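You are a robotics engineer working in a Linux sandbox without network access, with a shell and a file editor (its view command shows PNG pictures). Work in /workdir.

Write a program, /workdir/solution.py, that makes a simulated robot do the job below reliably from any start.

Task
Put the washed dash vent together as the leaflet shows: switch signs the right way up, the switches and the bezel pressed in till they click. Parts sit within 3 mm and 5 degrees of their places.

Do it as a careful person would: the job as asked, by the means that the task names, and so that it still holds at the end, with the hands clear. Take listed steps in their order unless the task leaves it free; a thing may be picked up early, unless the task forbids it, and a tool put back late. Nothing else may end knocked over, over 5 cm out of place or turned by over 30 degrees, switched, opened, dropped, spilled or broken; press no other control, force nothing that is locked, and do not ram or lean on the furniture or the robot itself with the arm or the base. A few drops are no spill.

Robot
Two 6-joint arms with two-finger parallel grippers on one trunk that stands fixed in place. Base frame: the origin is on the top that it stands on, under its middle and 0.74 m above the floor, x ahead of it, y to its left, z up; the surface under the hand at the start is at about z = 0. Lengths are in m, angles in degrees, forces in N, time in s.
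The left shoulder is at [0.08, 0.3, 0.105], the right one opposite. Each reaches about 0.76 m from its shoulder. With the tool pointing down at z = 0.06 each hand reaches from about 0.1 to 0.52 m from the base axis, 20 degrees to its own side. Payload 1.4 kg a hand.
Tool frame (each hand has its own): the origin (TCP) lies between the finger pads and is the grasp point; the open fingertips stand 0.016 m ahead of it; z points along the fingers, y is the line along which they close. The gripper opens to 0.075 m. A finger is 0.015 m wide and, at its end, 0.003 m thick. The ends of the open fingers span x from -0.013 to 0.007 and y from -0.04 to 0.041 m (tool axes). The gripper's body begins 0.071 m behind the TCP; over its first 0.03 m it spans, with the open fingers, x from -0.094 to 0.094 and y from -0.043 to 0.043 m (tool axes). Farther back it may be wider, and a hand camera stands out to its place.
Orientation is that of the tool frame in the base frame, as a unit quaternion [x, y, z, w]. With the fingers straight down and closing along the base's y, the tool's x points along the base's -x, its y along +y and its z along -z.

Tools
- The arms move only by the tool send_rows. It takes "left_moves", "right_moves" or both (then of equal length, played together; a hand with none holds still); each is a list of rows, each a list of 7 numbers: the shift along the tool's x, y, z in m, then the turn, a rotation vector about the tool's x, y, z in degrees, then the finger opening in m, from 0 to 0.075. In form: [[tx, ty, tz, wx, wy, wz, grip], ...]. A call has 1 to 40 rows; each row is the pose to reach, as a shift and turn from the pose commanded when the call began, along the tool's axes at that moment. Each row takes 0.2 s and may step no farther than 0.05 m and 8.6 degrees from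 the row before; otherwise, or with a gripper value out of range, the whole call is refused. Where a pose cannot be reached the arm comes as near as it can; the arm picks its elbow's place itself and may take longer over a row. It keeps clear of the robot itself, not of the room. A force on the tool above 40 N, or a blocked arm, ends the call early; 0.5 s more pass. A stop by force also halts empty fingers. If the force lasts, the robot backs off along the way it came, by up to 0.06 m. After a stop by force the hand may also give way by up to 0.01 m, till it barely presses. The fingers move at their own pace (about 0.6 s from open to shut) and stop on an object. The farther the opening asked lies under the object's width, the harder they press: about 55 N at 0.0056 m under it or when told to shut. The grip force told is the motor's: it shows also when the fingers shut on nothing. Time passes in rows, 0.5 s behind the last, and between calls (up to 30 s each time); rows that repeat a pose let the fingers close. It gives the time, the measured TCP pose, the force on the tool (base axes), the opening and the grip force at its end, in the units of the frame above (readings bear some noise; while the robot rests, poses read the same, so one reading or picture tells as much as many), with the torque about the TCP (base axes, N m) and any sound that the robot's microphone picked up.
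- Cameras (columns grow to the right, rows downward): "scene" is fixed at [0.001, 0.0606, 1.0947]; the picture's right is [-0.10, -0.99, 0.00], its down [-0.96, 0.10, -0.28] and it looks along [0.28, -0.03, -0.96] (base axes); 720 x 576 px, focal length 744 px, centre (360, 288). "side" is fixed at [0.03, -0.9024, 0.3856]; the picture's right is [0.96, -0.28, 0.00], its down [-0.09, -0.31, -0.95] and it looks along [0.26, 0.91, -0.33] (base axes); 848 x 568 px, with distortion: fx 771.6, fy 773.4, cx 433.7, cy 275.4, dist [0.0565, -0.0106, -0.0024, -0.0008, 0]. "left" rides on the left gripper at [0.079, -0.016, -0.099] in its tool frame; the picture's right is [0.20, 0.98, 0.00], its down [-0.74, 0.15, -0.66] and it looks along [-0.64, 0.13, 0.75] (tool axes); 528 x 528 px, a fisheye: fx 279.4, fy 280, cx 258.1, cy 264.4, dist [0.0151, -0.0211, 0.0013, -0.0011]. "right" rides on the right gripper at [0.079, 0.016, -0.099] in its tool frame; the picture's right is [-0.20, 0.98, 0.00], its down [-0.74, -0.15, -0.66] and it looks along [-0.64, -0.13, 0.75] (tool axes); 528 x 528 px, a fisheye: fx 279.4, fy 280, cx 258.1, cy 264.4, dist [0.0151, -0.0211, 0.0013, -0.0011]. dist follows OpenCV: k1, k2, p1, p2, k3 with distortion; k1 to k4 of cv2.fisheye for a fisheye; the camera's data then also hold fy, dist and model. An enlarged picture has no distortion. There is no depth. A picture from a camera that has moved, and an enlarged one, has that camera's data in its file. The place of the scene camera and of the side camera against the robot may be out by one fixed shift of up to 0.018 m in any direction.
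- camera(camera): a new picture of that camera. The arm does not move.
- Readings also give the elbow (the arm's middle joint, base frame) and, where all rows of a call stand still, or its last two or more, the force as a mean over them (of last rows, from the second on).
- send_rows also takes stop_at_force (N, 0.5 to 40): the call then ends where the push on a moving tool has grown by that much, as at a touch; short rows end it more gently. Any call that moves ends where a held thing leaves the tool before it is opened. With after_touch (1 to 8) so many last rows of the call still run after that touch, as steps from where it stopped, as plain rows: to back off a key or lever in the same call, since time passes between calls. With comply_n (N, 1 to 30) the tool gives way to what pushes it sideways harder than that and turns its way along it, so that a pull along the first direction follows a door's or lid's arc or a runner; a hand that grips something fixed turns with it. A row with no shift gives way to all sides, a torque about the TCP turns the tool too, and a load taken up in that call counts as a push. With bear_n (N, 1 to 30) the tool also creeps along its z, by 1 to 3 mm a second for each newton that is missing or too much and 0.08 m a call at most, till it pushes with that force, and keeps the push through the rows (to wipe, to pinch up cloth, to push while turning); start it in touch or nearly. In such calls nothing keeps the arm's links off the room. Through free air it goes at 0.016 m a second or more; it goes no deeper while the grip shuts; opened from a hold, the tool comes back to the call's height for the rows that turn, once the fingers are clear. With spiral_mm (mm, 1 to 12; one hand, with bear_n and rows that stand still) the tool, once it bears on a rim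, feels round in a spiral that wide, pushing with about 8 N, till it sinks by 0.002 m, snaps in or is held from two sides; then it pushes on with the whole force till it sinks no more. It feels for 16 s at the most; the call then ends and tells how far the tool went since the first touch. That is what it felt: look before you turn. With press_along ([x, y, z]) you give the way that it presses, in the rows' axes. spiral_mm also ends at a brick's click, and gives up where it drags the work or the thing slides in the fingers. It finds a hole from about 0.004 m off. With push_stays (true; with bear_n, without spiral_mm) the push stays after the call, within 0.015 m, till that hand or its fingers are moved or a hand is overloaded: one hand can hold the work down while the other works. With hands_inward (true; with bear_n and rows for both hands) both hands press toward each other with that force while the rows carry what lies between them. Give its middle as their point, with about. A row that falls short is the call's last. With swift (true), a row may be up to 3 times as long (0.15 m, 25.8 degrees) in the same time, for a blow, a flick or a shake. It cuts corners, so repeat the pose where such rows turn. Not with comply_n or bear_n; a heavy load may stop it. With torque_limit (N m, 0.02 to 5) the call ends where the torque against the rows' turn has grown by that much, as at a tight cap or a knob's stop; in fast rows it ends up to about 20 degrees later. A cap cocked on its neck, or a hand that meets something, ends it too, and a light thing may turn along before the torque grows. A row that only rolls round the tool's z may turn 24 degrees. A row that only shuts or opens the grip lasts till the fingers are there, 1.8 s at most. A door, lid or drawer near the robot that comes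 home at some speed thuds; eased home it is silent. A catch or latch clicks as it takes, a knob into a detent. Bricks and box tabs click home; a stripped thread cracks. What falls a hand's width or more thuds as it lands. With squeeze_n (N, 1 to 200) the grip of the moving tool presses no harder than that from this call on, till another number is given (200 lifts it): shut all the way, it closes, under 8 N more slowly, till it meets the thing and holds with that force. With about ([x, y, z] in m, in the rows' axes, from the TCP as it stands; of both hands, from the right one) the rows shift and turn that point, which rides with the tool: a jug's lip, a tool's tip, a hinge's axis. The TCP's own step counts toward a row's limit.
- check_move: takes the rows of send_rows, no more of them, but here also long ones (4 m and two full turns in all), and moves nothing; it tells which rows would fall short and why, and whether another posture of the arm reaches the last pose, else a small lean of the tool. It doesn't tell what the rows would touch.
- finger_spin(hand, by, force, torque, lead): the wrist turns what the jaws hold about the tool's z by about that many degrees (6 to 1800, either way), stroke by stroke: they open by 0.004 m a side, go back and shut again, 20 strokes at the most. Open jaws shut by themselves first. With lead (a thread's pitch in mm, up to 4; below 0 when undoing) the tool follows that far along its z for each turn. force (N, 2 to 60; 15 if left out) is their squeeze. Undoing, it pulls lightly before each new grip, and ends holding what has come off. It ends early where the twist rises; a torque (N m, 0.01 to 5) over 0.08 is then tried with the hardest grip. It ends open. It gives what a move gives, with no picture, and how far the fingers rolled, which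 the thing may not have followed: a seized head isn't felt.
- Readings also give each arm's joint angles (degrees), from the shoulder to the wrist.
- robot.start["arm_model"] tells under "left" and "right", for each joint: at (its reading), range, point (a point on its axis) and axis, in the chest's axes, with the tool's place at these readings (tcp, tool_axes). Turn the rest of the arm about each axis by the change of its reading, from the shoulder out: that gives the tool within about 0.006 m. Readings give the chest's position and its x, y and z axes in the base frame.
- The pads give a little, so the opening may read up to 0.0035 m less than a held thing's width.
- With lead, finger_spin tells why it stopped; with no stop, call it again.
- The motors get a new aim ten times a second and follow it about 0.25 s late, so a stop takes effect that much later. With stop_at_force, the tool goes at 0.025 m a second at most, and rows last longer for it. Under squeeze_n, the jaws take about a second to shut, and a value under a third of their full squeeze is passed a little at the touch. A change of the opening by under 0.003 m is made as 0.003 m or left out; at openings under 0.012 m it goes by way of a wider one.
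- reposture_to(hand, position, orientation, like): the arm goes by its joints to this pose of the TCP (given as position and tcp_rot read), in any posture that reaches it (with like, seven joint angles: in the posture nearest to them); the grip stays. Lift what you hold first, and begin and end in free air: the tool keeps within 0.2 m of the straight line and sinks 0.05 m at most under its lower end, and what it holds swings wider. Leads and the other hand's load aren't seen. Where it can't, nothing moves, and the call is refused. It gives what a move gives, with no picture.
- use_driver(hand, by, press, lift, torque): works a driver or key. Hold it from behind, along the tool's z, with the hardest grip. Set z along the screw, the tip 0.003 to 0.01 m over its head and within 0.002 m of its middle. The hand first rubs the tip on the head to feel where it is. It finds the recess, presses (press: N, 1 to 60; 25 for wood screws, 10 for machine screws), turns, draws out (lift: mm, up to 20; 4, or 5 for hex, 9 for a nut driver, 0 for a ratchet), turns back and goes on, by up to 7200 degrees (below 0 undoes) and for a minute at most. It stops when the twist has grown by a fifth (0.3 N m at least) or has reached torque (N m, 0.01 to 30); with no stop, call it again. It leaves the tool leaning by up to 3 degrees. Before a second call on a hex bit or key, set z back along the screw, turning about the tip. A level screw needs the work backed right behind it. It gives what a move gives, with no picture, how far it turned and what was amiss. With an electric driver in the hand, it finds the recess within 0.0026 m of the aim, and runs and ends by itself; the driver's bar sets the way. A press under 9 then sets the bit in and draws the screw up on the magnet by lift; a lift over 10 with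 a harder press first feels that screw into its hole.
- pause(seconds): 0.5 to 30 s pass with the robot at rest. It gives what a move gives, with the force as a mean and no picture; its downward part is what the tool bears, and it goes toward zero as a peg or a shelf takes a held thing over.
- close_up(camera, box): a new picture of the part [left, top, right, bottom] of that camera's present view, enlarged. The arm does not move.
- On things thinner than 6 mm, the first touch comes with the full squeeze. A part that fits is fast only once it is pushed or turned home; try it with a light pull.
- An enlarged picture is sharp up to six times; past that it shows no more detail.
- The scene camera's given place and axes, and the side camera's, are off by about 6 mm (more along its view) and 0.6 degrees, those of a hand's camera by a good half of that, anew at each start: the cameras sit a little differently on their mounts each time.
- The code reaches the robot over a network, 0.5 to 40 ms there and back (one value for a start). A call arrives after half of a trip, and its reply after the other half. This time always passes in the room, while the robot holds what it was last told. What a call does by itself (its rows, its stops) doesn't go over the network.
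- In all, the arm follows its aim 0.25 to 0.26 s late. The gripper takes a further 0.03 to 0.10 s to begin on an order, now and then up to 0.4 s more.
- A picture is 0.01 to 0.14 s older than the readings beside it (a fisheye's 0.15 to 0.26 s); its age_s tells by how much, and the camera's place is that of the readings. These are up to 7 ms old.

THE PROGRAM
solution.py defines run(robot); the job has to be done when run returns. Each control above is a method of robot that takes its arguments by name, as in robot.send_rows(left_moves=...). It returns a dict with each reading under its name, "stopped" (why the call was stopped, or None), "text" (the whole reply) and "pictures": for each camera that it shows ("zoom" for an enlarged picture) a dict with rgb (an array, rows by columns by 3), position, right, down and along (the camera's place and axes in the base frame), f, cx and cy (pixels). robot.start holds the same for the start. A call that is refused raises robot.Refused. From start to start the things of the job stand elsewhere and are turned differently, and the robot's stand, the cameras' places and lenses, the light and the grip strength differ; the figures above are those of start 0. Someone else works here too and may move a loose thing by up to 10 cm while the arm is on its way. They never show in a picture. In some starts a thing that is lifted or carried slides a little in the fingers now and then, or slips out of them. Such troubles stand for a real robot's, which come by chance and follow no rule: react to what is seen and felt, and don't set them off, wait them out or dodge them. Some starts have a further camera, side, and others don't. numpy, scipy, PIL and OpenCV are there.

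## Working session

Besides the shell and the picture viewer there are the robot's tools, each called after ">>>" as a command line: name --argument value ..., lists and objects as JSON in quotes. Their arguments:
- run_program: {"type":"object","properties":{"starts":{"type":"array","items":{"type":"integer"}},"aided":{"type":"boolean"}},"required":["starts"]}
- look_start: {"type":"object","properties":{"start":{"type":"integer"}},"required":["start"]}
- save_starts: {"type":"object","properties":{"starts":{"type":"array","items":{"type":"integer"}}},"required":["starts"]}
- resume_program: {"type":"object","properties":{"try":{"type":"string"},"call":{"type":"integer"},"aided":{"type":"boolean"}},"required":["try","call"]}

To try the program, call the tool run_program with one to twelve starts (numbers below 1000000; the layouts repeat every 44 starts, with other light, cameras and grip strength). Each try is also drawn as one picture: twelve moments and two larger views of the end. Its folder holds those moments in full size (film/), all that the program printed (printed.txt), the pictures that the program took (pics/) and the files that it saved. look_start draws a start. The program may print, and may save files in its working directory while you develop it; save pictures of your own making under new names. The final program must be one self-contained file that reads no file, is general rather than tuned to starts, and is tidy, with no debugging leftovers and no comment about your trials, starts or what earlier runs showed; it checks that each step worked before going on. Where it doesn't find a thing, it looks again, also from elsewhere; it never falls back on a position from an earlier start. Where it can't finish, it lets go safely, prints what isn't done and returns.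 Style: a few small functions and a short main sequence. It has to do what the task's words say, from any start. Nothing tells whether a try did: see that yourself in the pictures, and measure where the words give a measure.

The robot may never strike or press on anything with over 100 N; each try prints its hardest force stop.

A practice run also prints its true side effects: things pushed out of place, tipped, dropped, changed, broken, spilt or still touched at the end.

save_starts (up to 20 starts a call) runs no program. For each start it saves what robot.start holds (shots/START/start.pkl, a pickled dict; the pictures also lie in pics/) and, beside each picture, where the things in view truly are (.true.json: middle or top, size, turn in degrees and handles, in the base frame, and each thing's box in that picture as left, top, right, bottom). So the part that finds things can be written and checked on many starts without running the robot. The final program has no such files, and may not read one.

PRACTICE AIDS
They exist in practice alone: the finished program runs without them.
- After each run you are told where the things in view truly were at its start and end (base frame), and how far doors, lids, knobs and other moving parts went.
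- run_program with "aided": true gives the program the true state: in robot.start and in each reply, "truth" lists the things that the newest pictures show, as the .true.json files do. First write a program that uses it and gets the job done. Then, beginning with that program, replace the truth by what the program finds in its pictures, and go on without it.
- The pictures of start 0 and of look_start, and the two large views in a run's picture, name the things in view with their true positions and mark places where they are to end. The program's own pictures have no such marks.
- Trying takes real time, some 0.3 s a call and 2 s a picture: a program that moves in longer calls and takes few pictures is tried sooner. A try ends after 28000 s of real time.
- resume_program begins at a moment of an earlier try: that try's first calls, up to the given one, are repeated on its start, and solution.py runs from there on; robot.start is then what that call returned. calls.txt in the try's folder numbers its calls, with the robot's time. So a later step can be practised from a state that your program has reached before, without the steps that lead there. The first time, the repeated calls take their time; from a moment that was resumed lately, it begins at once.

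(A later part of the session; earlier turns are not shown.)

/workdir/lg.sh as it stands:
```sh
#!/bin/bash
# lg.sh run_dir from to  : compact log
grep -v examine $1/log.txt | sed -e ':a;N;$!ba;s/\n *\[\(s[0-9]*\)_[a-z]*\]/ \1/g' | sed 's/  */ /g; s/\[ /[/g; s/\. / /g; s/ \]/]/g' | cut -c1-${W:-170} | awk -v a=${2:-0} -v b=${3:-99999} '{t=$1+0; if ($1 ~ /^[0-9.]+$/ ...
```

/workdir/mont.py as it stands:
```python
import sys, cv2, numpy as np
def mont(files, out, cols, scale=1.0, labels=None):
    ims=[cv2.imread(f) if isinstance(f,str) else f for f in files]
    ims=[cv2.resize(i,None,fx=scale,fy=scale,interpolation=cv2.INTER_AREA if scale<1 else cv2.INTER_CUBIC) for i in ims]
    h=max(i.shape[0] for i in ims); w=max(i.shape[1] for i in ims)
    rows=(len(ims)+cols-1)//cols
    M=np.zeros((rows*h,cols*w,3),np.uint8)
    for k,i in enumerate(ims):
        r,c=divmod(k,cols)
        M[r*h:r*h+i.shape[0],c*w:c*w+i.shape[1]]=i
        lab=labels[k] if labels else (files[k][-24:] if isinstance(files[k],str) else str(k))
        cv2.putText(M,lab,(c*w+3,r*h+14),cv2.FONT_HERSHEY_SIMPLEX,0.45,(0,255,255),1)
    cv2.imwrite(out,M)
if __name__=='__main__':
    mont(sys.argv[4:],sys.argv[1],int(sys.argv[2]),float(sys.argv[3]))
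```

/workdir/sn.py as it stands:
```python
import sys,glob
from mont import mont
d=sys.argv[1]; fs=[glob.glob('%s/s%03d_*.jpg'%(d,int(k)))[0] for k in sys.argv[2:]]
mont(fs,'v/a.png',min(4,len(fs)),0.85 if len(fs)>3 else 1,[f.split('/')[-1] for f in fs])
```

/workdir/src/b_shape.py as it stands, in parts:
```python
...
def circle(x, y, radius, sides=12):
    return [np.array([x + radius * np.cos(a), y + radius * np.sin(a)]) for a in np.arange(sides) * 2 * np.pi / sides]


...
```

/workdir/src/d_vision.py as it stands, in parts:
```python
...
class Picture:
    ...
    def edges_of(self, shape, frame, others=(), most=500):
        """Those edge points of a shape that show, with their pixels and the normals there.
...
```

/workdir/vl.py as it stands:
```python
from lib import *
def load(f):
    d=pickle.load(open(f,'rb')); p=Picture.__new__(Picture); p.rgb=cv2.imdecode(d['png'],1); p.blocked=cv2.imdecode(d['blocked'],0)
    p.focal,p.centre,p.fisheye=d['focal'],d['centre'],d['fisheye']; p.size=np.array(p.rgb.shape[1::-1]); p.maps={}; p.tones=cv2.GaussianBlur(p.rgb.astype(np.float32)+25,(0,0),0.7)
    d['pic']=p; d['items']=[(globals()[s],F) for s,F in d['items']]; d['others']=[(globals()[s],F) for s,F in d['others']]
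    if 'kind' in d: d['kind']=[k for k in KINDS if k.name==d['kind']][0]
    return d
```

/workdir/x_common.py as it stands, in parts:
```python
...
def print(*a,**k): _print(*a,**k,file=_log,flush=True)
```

```bash
cd /workdir && W=190 ./lg.sh runs/029_start0 1188.5 1215 | grep -v "register\|locate\|guises" | head -40; echo; W=190 ./lg.sh runs/029_start4 995.7 1125 | grep -v "reach\|register\|locate\|guises" | head -60
```

```text
1191.9 sight any 0.87 0.84 first 0.87 0.83
1191.9 sight hazard switch 0.87 0.83 422 [-0.2 0.1 0.5 0.2 -0 0.2] TRUE [221 -282 14.] err [-0.1 -0.3 0.5] tilt 0/0 yaw 159 s193
1191.9 plan hazard switch cost 6.8 first 6.0
1191.9 pick hazard switch right [220.9 -282.3 28.5] width 26.0 tool z [1.9 -3.5 -9.2] (-12, 20)
1200.5 sight hazard switch 0.86 0.83 446 [0.1 0.2 0.2 0.2 -0.1 0] TRUE [221 -282 14.] err [0 -0.2 0.7] tilt 0/0 yaw 159 s194
1202.2 reach [0.2 -1.8 0.5 0.1 0.4 0.1]
1202.2 sight hazard switch 0.88 0.86 452 [-0.1 -0.2 0.3 0.1 0.1 -0.1] TRUE [221 -282 14.] err [-0.1 -0.4 1] tilt 0/0 yaw 159 s195
1203.7 reach [-0.7 -1.7 -0.2 0.2 0.3 0]
1204.7 closed 27.0 of 26.0
1207.4 hold wider 0.68 0.39 110 first 0.28 0.27
1207.4 hold 0.28 0.27 325 [-0.9 -0.1 0.1 0 -0.3 -0.3] op 27.0 TRUE [219 -282 63.] err [2.2 -0.9 -0] tilt 1/12 yaw -180 s196
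1207.4 seat hazard switch right [27 0 96.] tool z [3 0 -9.5]
1211.2 hold wider 0.55 0.29 293 first 0.39 0.33
1211.2 hold 0.39 0.33 301 [-0.3 0.2 -0.5 0.6 0.3 -0.1] op 27.0 TRUE [30 -3 111.] err [-0.7 1.7 0.2] tilt 12/0 yaw -89 s197
1211.2 aim off [2.3 -1.5 28.5 0.3 -0.3 -1]
1212.8 reach [1.6 -2 1.7 0.4 0.4 -0.3]
1213.8 reach [0.7 -0.6 2.3 0.1 0.2 0]
1214.7 reach [1.1 -0.3 2.1 0.2 0.2 0]

 999.2 sight any 0.86 0.82 first 0.86 0.83
 999.2 sight hazard switch 0.86 0.83 423 [0.5 -0.3 1.3 -0.9 -0.1 -0.1] TRUE [331 -239 14.] err [1.5 -0.6 1.4] tilt 0/0 yaw -20 s167
 999.2 pick hazard switch right [332.4 -239.6 29.3] width 26.0 tool z [2.6 7.2 -6.4] (0, 0)
1003.0 sight hazard switch 0.85 0.82 451 [7.8 0.8 6.1 -0.6 -0.1 0.1] TRUE [331 -239 14.] err [9.5 0.2 7.4] tilt 0/0 yaw -20 s168
1003.0 SETBACK Setback('the right hand has no room at the hazard switch') [('install', 1764), ('advance', 1729), ('pick', 1551), ('stance', 1507)]
1005.3 pick hazard switch right [340.3 -238.8 35.4] width 26.0 tool z [4.9 5.9 -6.4] (0, -20)
1007.0 sight any 0.10 0.06 first 0.20 0.15
1007.0 sight hazard switch 0.20 0.15 433 [20.1 3.9 3.7 0.2 -0.2 11.1] TRUE [331 -239 14.] err [29.6 4.1 11.1] tilt 0/0 yaw -20 s169
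1007.0 SETBACK Setback('the hazard switch is not where it was') [('install', 1764), ('advance', 1729), ('pick', 1550), ('sight', 1431)]
1017.3 survey [('beze', 155, 24, 17, 0.87), ('haza', 332, -239, 28, 0.86), ('demi', 165, -327, 30, 1.6), ('lock', 241, -157, 28, 0.8)]
1029.4 sight any 0.86 0.83 first 0.86 0.83
1029.4 sight hazard switch 0.86 0.83 435 [0.7 -0.1 0.2 -1 0 -0.1] TRUE [331 -239 14.] err [1.7 -0.4 0.3] tilt 0/0 yaw -20 s170
1029.4 pick hazard switch right [332.6 -239.4 28.3] width 26.0 tool z [3.7 5.5 -7.5] (12, 0)
1033.6 sight hazard switch 0.87 0.84 448 [-0.1 -0.6 0.5 0.2 0.2 -0] TRUE [331 -239 14.] err [1.5 -1 0.8] tilt 0/0 yaw -20 s171
1035.3 sight hazard switch 0.85 0.81 424 [-0.5 -0.5 0.2 0.2 -0.1 0.2] TRUE [331 -239 14.] err [1 -1.4 0.9] tilt 0/0 yaw -20 s172
1039.7 closed 26.5 of 26.0
1042.1 hold wider 0.41 0.28 348 first 0.36 0.17
1042.1 hold 0.38 0.32 366 [2.8 1.9 -0.6 -58.5 0.9 -67.8] op 26.5 TRUE [332 -240 55.] err [1.6 -3.3 -0.3] tilt 2/11 yaw -20 s173
1042.1 seat hazard switch right [27 0 96.] tool z [6.4 0 -7.7]
1046.6 hold wider 0.48 0.43 291 first 0.40 0.36
1046.6 hold 0.40 0.36 299 [1.2 0.2 0.1 -0.2 -0.4 0.2] op 26.5 TRUE [29 6 108.] err [-1.5 -0.8 0.6] tilt 13/0 yaw -90 s174
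1046.6 aim off [1.3 4.5 27.3 0.3 0.8 0.5]
1056.4 hold wider 0.49 0.39 136 first 0.42 0.30
1056.4 hold 0.42 0.30 297 [-0.3 0.2 -0 0.1 -0.7 0.2] op 26.5 TRUE [27 2 89.] err [0.4 -1.8 1.8] tilt 12/0 yaw -90 s175
1056.4 aim off [-0.4 0.6 8.3 -0.2 -0 0.3]
1058.3 hold wider 0.49 0.31 122 first 0.42 0.26
1058.3 hold 0.43 0.42 364 [0.1 1.5 0 -58.1 1.1 -68.3] op 26.5 TRUE [27 1 80.] err [0.9 -1.1 1.8] tilt 12/0 yaw -90 s176
1058.3 aim off [-0.9 -0.2 -0.8 -0 -0.2 0.2]
1075.3 CALL 750 ['bear_n', 'spiral_mm', 'press_along'] None | right joints allow a turn about the tool's z of: [60.0, -180.0] / the right tool went since the first touch: [0.0, -0.0004, -0.0
1076.1 CALL 751 ['stop_at_force'] stopped in row 1 (right hand): the force on the tool changed by as much as was asked; the commanded pose now lies on the row's line, as far along as the too
1076.1 hold wider 0.36 0.35 326 first 0.40 0.27
1076.1 hold 0.40 0.27 293 [-1 0.1 0 -0.1 -0.7 0.3] op 26.3 TRUE [26 1 80.] err [1.2 -2.5 0.5] tilt 15/4 yaw -90 s177
1076.1 aim off [-1.5 -1.7 -1.4 3.3 -2.4 -0]
1083.5 hold wider 0.49 0.41 143 first 0.34 0.25
1083.5 hold 0.34 0.25 297 [-0.2 0.2 -0.1 0 -0.1 0.3] op 26.3 TRUE [26 2 88.] err [-0.1 -1.3 1.3] tilt 11/0 yaw -90 s178
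1083.5 aim off [-0.9 0.2 7 -0.2 0.2 0.1]
1085.5 hold wider 0.49 0.29 119 first 0.45 0.28
1085.5 hold 0.45 0.28 298 [-0.7 -0 0.5 0.3 0.9 -0.1] op 26.3 TRUE [27 2 81.] err [0.7 -1.4 1.8] tilt 12/0 yaw -90 s179
1085.5 aim off [-0.5 0.5 -0.4 0.1 -0.1 0]
1102.4 CALL 759 ['bear_n', 'spiral_mm', 'press_along'] None | right joints allow a turn about the tool's z of: [60.0, -180.0] / the right tool went since the first touch: [-0.0002, -0.0003, 
1103.3 CALL 760 ['stop_at_force'] stopped in row 1 (right hand): the force on the tool changed by as much as was asked; the commanded pose now lies on the row's line, as far along as the too
1103.3 hold wider 0.41 0.38 174 first 0.42 0.30
1103.3 hold 0.42 0.30 293 [-0.4 0.2 -0.5 0.2 -0.5 0.1] op 26.3 TRUE [26 1 81.] err [0.3 -2 0.3] tilt 14/3 yaw -88 s180
1103.3 aim off [-1.1 -1.6 -0.5 3.4 -1.9 1.4]
1112.5 hold wider 0.44 0.42 319 first 0.37 0.31
1112.5 hold 0.37 0.31 294 [-0.1 0.2 0.5 0.2 0.5 0.3] op 26.2 TRUE [27 0 88.] err [0.3 -1.1 1.2] tilt 11/0 yaw -90 s181
1112.5 aim off [0.1 -1.3 7.4 -0.2 0 0]
1114.5 hold wider 0.55 0.31 118 first 0.45 0.26
1114.5 hold 0.45 0.26 293 [-0.4 0.2 -0.7 -0 -0.9 0.1] op 26.2 TRUE [27 -2 76.] err [-1 -0 2.1] tilt 11/1 yaw -90 s182
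1114.5 aim off [-0.6 -2.9 -5.2 -0.3 -0.1 -0]
1116.2 hold wider 0.51 0.30 118 first 0.47 0.28
1116.2 hold 0.47 0.28 295 [-1.5 -0 0.6 -0.2 1.3 0.2] op 26.2 TRUE [27 -2 75.] err [1.4 -0.9 2.6] tilt 10/0 yaw -90 s183
1116.2 aim off [-0.4 -2.9 9.3 -0.6 -0.8 -0]
1116.2 SETBACK Setback("the hazard switch doesn't go in") [('install', 1764), ('advance', 1735), ('fit_in', 1665), ('feel_in', 1653)]
1120.4 plan hazard switch cost 6.8 first 0.0
1120.4 seat hazard switch right [27 0 96.] tool z [6.4 0 -7.7]
1124.2 hold wider 0.40 0.25 311 first 0.42 0.26
1124.2 hold 0.42 0.26 296 [0.5 0.2 0.1 0.3 -0.6 0.1] op 26.2 TRUE [26 1 111.] err [-0.8 -1.2 1.1] tilt 11/1 yaw -90 s184
1124.2 aim off [-1.7 -0.4 30.5 0 -0.4 0.3]
```

```bash
cd /workdir && W=190 ./lg.sh runs/029_start4 995.7 1030 | grep -v "guises" | head -24; echo;  W=190 ./lg.sh runs/029_start4 190.7 204 | head -20; echo; W=190 ./lg.sh runs/029_start4 259 287 | head -20; echo; W=190 ./lg.sh runs/029_start4 445.3 460 | head -20
```

```text
 999.2 locate right 0.00 0.00 0 [0 -0 -0 -0 0 -0.]
 999.2 sight any 0.86 0.82 first 0.86 0.83
 999.2 sight hazard switch 0.86 0.83 423 [0.5 -0.3 1.3 -0.9 -0.1 -0.1] TRUE [331 -239 14.] err [1.5 -0.6 1.4] tilt 0/0 yaw -20 s167
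 999.2 pick hazard switch right [332.4 -239.6 29.3] width 26.0 tool z [2.6 7.2 -6.4] (0, 0)
1003.0 locate wider 0.71 0.72
1003.0 locate right 0.71 0.69 500 [-0.8 0.3 0.2 -0.1 -0.1 -0.1]
1003.0 sight hazard switch 0.85 0.82 451 [7.8 0.8 6.1 -0.6 -0.1 0.1] TRUE [331 -239 14.] err [9.5 0.2 7.4] tilt 0/0 yaw -20 s168
1003.0 SETBACK Setback('the right hand has no room at the hazard switch') [('install', 1764), ('advance', 1729), ('pick', 1551), ('stance', 1507)]
1005.3 pick hazard switch right [340.3 -238.8 35.4] width 26.0 tool z [4.9 5.9 -6.4] (0, -20)
1007.0 locate right 0.87 0.19 39 [-0 0 -0 0 0 -0.]
1007.0 sight any 0.10 0.06 first 0.20 0.15
1007.0 sight hazard switch 0.20 0.15 433 [20.1 3.9 3.7 0.2 -0.2 11.1] TRUE [331 -239 14.] err [29.6 4.1 11.1] tilt 0/0 yaw -20 s169
1007.0 SETBACK Setback('the hazard switch is not where it was') [('install', 1764), ('advance', 1729), ('pick', 1550), ('sight', 1431)]
1017.3 survey [('beze', 155, 24, 17, 0.87), ('haza', 332, -239, 28, 0.86), ('demi', 165, -327, 30, 1.6), ('lock', 241, -157, 28, 0.8)]
1029.4 locate right 0.00 0.00 0 [0 0 -0 -0 0 0.]
1029.4 sight any 0.86 0.83 first 0.86 0.83
1029.4 sight hazard switch 0.86 0.83 435 [0.7 -0.1 0.2 -1 0 -0.1] TRUE [331 -239 14.] err [1.7 -0.4 0.3] tilt 0/0 yaw -20 s170
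1029.4 pick hazard switch right [332.6 -239.4 28.3] width 26.0 tool z [3.7 5.5 -7.5] (12, 0)

 194.2 locate right 0.90 0.87 500 [-0.7 0.7 0.1 -0.1 -0.1 -0.1]
 194.2 sight any 0.88 0.42 first 0.69 0.30
 194.2 sight short vane 0.88 0.42 164 [-2.4 5.6 14.2 -5.2 -2.8 179.8] TRUE [34 -275 16.] err [-2.1 5 13.8] tilt 0/3 yaw -90 s025
 196.4 reach [1.9 1.3 -0.1 -0.1 -0.2 -0.3]
 197.3 reach [0.9 0.7 0.3 -0.2 -0.1 0.1]
 197.3 sight short vane 0.61 0.44 258 [0.7 0.9 0.2 1.1 0.9 0] TRUE [34 -275 16.] err [-1.2 6 13.9] tilt 0/3 yaw -90 s026
 199.2 reach [1.7 2.7 -0.3 -0.5 0.1 0.1]
 200.1 reach [0.2 2.3 0.7 -0.3 -0 0.1]
 201.0 reach [-0.6 0.3 -0.7 0.1 -0.1 -0.1]
 202.0 closed 0.0 of 4.0
 202.9 SETBACK Setback('the right hand missed the short vane') [('install', 1764), ('advance', 1729), ('pick', 1559), ('close_on', 1521)]

 271.4 locate left 0.90 0.84 326 [0.5 2.4 -0.8 0.4 -0.1 -0]
 271.4 sight any 0.65 0.47 first 0.60 0.47
 271.4 sight slider vane 0.65 0.47 326 [-0.5 -1.1 4.1 4.4 -0.5 3.7] TRUE [69 416 4.] err [-0 -1.6 4.7] tilt 83/87 yaw -140 s037
 271.4 plan slider vane cost 7.0 first 1.4
 271.4 pick slider vane left [63.1 421.5 9.1] width 25.0 tool z [2.2 1.8 -9.6] (0, 0)
 277.6 locate left 0.92 0.90 267 [-0.2 0.6 -0.5 0 -0.1 -0.1]
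 277.6 sight any 0.62 0.46 first 0.57 0.40
 277.6 sight slider vane 0.57 0.40 313 [-1.8 -2.1 1.4 -0.6 0.8 0.4] TRUE [69 416 4.] err [-1.8 -3.7 6] tilt 83/86 yaw -140 s038
 280.0 reach [1.5 -0 -1.8 -0.1 0.4 0.2]
 280.9 reach [0.5 0.6 -0.6 -0.1 0.2 0.1]
 280.9 sight slider vane 0.56 0.37 308 [-0.9 0.1 0.6 0.3 -0.2 -0.5] TRUE [69 416 4.] err [-2.7 -3.6 6.6] tilt 83/87 yaw -140 s039
 282.5 reach [1.4 0.3 -1.5 -0.1 0.3 0.2]
 283.4 reach [2.4 0.1 -0.5 -0.1 0.4 0]
 284.3 reach [1.9 0.4 -0.3 -0.1 0.3 -0.1]
 285.3 closed 0.0 of 25.0
 286.2 SETBACK Setback('the left hand missed the slider vane') [('install', 1764), ('advance', 1729), ('pick', 1559), ('close_on', 1521)]

 449.2 locate left 0.92 0.89 253 [-0.4 0.6 -0.2 -0.1 -0.1 0.1]
 449.2 sight any 0.65 0.49 first 0.63 0.49
 449.2 sight slider vane 0.63 0.49 309 [1.1 0 1.5 0.3 8 0] TRUE [69 417 4.] err [-0.6 -3.7 8.1] tilt 83/86 yaw -132 s064
 449.2 plan slider vane cost 6.9 first 1.4
 449.2 pick slider vane left [61.5 419.5 12.6] width 25.0 tool z [1.9 2.2 -9.6] (0, 0)
 452.7 locate left 0.90 0.88 294 [0.2 0.4 0.3 -0.1 0.1 -0.1]
 452.7 sight any 0.60 0.57 first 0.59 0.44
 452.7 sight slider vane 0.59 0.44 314 [-1.7 -3 -0.3 -0.4 -0.4 -0.3] TRUE [69 417 4.] err [-2.4 -6.7 7.8] tilt 83/86 yaw -132 s065
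 454.9 reach [1.7 -0.6 0.6 0.3 0.3 0.4]
 454.9 sight slider vane 0.57 0.44 308 [-0.6 -0.6 -0.7 -0.5 -0.2 -0.4] TRUE [69 417 4.] err [-2.9 -7.3 7] tilt 83/86 yaw -132 s066
 456.5 reach [0.9 -1.6 1 0 0.4 -0.3]
 457.4 reach [0.2 -1 0.2 0.1 -0.1 -0]
 458.4 closed 0.0 of 25.0
 459.3 SETBACK Setback('the left hand missed the slider vane') [('install', 1764), ('advance', 1729), ('pick', 1559), ('close_on', 1521)]
```

```bash
cd /workdir && python3 sn.py runs/029_start4 25 37 38 168
```

```text
(no output)
```

View /workdir/v/a.png

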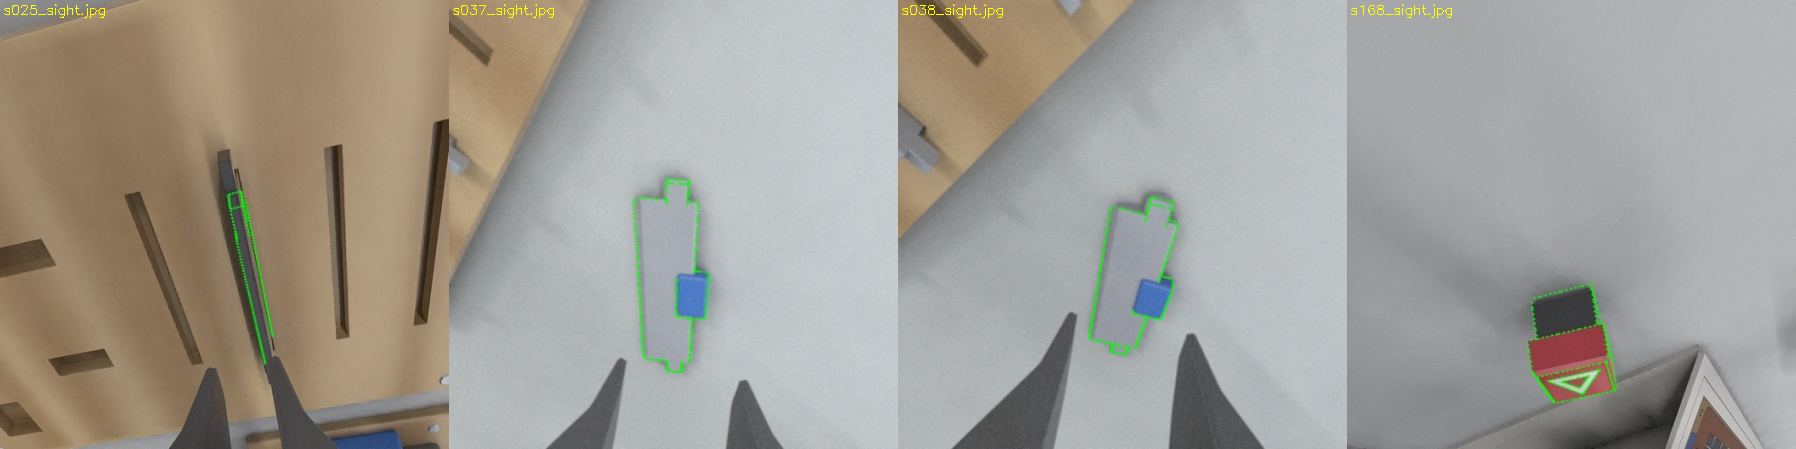

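```bash
cd /workdir && cat lib.py | head -30; cat > t43.py <<'E'
from vl import *
import sys
ims=[]
for n in (37,38):
    d=load('runs/029_start4/s%03d_sight.pkl'%n); p=d['pic']; sh,F=d['items'][0]
    back=d['back']; W=inv(back)@F
    print([t for t in d['truth'] if 'slider' in t['name']])
    im=np.clip((p.rgb[:,:,::-1].astype(float)-120)*2.5,0,255).astype(np.uint8)
    big=cv2.resize(im,None,fx=3,fy=3,interpolation=cv2.INTER_CUBIC)
    raw=big.copy()
    for u in p.edges_of(sh,F,most=400)[1]: cv2.circle(big,(int(u[0]*3+1),int(u[1]*3+1)),1,(0,160,0),-1)
    ims+= [raw[560:1380,560:1060],big[560:1380,560:1060]]
cv2.imwrite('v/a.png',np.hstack(ims))
E
python3 t43.py
```

```text
import glob, json, os, pickle, sys, time
for _f in sorted(glob.glob('/workdir/src/*.py')):
    exec(compile(open(_f).read(), _f, 'exec'))
from mont import mont
np.set_printoptions(precision=2, suppress=True, linewidth=170)
def loadpic(path):
    c=json.load(open(path.replace('.png','.json')))
    c['rgb']=cv2.imread(path)[:,:,::-1].copy(); return Picture(c)
def draw(pic, items, others=(), scale=1, gain=1.0, crop=None):
    im=cv2.resize(np.clip(pic.rgb[:,:,::-1]*float(gain),0,255).astype(np.uint8),None,fx=scale,fy=scale,interpolation=cv2.INTER_CUBIC)
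    cols=[(0,255,0),(255,0,255),(0,255,255),(255,255,0),(0,0,255)]
    for k,(shape,frame) in enumerate(items):
        seen,px,n=pic.edges_of(shape,frame,others,most=3000)
        for u in (px+0.5)*scale-0.5:
            cv2.circle(im,(int(round(u[0]*16)),int(round(u[1]*16))),8,cols[k%5],-1,cv2.LINE_AA,4)
    if crop: im=im[int(crop[1]*scale):int(crop[3]*scale),int(crop[0]*scale):int(crop[2]*scale)]
    return im
def calib(make, par, free, views, spread=(30,30,30,5,5,5), rounds=3, verbose=True):
    """views: list of [picture, frame, others]; make(par)->Shape. Optimises poses and the free parameters."""
    from scipy.spatial import cKDTree
    par=dict(par)
    for rd in range(rounds):
        shape=make(par); shapes=[make({**par,k:par[k]+0.05}) for k in free]
        H=np.eye(len(free))*1e-2; b=np.zeros(len(free)); sup=[]
        for v in views:
            pic,frame,others=v
            f=fit_edges(pic,shape,frame,np.diag(np.square(spread)*1.),others,(4,2,2)); v[1]=frame=f.frame; sup.append(f.support)
            seen,px,n=pic.edges_of(shape,frame,others,most=3000)
            off,st=pic.crossings(px,n,4); w0=(2.0 if rd<rounds-2 else 1.0)
            vo=st*np.exp(-.5*(off/w0)**2); be=np.arange(len(vo)),vo.argmax(1); w=vo[be]; e=off[be]
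[{'name': 'slider vane', 'centre': [0.339, 0.446, 0.004], 'size': [0.098, 0.008, 0.032], 'yaw': -140.0, 'tilt': 83, 'foot_top_z': [-0.002, 0.01]}, {'name': 'slider vane', 'centre': [0.067, 0.131, 0.004], 'size': [0.098, 0.008, 0.032], 'yaw': -96.0, 'tilt': 83, 'foot_top_z': [-0.002, 0.01]}]
[{'name': 'slider vane', 'centre': [0.339, 0.446, 0.004], 'size': [0.098, 0.008, 0.032], 'yaw': -140.0, 'tilt': 83, 'foot_top_z': [-0.002, 0.01]}, {'name': 'slider vane', 'centre': [0.067, 0.131, 0.004], 'size': [0.098, 0.008, 0.032], 'yaw': -96.0, 'tilt': 83, 'foot_top_z': [-0.002, 0.01]}]
```

View /workdir/v/a.png

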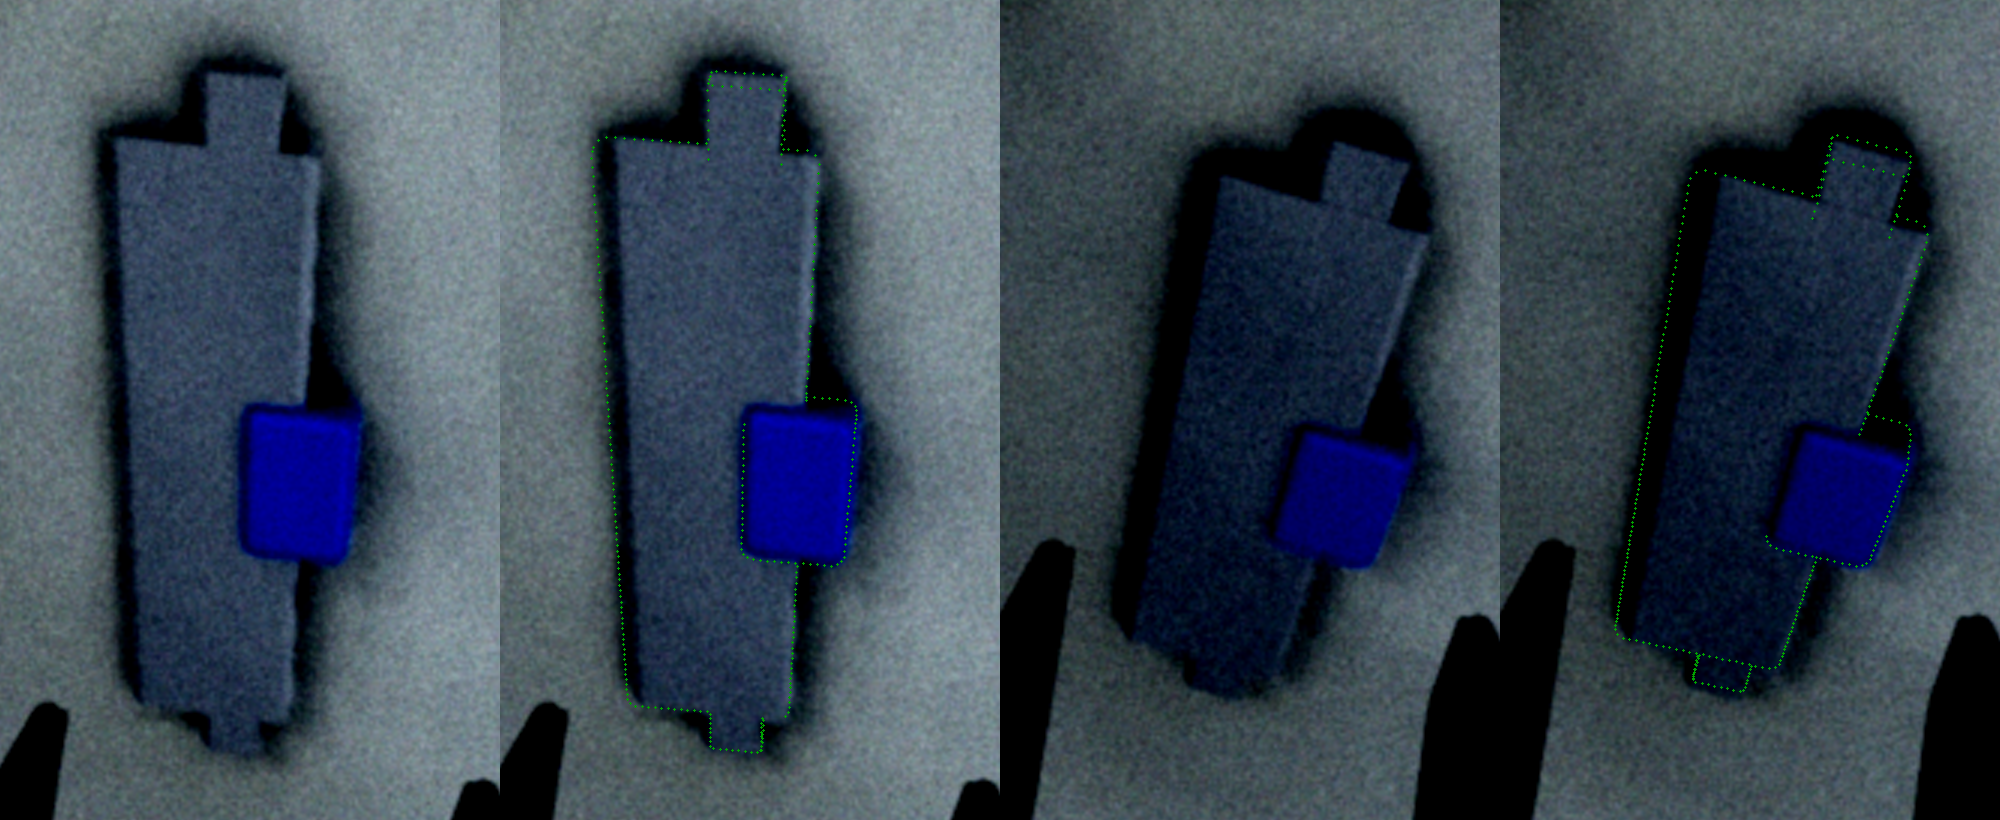

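```bash
cd /workdir && W=190 ./lg.sh runs/029_start3 420 500 | grep -v "reach\|guises\|locate\|register" | head -40
```

```text
 421.6 hold wider 0.83 0.58 122 first 0.83 0.52
 421.6 hold 0.83 0.52 130 [-0.7 0.1 -0.3 -0.1 1.3 -0.4] op 3.1 TRUE [13 273 65.] err [0 1.9 -0.5] tilt 0/0 yaw -90 s055
 421.6 seat long vane left [23 67 80.] tool z [-0 -3.7 -9.3]
 424.5 hold 0.89 0.56 129 [0 0 0 0.1 0.1 -0] op 3.1 TRUE [20 66 102.] err [0.4 0.7 -0.5] tilt 2/0 yaw -90 s056
 424.5 aim off [-0.3 2.8 33.7 0 0.5 -0.1]
 434.3 hold wider 0.87 0.65 132 first 0.87 0.45
 434.3 hold 0.87 0.45 130 [0 0 0 0.1 0 -0] op 3.1 TRUE [19 67 88.] err [2.3 1.9 -0.8] tilt 1/0 yaw -91 s057
 434.3 aim off [0.8 3.6 19.8 0.4 -0.3 -0.6]
 436.8 hold wider 0.84 0.75 115 first 0.78 0.41
 436.8 hold 0.84 0.75 115 [-4.7 0.1 -0.4 0.9 -9.2 0.8] op 3.1 TRUE [23 66 68.] err [0.5 -4.6 1.8] tilt 2/9 yaw -90 s058
 436.8 aim off [-3.5 -0 1.7 0.4 9.4 -1]
 442.3 hold wider 0.88 0.53 132 first 0.82 0.32
 442.3 hold 0.82 0.32 116 [0.1 -0.1 0 0 -0 0.1] op 3.1 TRUE [23 71 87.] err [0.1 -4.3 0.2] tilt 8/0 yaw -89 s059
 442.3 aim off [-0.7 0.4 19.8 -0.1 -0 -0]
 444.7 hold wider 0.84 0.58 118 first 0.79 0.33
 444.7 hold 0.79 0.33 116 [0.1 0 0 -0.2 0 0.1] op 3.1 TRUE [23 70 69.] err [0.9 -4.2 0.8] tilt 7/0 yaw -89 s060
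 444.7 aim off [-1.3 0.1 2.2 -0.5 0.4 -0.6]
 446.4 hold wider 0.79 0.60 114 first 0.78 0.36
 446.4 hold 0.78 0.36 116 [0.1 -0 0 -0.1 0.1 0] op 3.1 TRUE [23 70 66.] err [-0.4 -5 0.9] tilt 7/0 yaw -89 s061
 446.4 aim off [-1.5 0.1 -1.3 -0.6 0.4 -0.7]
 450.9 hold wider 0.84 0.45 121 first 0.80 0.19
 450.9 hold 0.80 0.19 116 [0.2 0 0.1 0.2 -0.2 0] op 3.1 TRUE [23 72 87.] err [0.2 -3.9 0.3] tilt 8/0 yaw -89 s062
 450.9 aim off [-0.7 -0.1 20.3 0.2 0.4 -0.3]
 453.4 hold wider 0.78 0.57 118 first 0.78 0.51
 453.4 hold 0.78 0.51 117 [0.3 0.1 0.1 -0.2 -0.2 -0.1] op 3.1 TRUE [24 74 66.] err [-0.9 -4.8 -0.5] tilt 8/0 yaw -89 s063
 453.4 aim off [1 -0.7 -1.8 -0.2 0.1 0.1]
 478.0 inspect long vane seat 0.35 0.33 247 [-0.4 0.2 -0.2 -1.9 0.1 0.1] astray 0.68 0.37 246 [3.4 10 13.5 -4.2 -2.4 -9.6] TRUE [21 73 62.] err [2 -6 -2.] tilt 14/0 yaw -93 s064
 481.0 inspect long vane seat 0.42 0.30 227 [-0.1 0.3 -0.2 3.4 0.2 0] astray 0.48 0.46 265 [3.1 5.1 0.6 -19.6 -23.3 2.9] TRUE [21 73 62.] err [2 -6 -2.] tilt 14/0 yaw -93 s065
 497.4 inspect long vane seat 0.40 0.37 248 [-0 0.2 -0.1 0.2 0.3 0.2] astray 0.49 0.44 272 [2.5 -19.9 4.1 89.6 0.2 -3.1] TRUE [21 73 62.] err [2 -6 -2.] tilt 14/0 yaw -93 s066
 497.4 SETBACK Setback('the long vane is not to be seen on the housing') [('persist', 1787), ('install', 1761), ('is_home', 1740), ('inspect', 1496)]
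```

```bash
cd /workdir && python3 sn.py runs/029_start3 56 57 58 59 63 64 65 66
```

```text
(no output)
```

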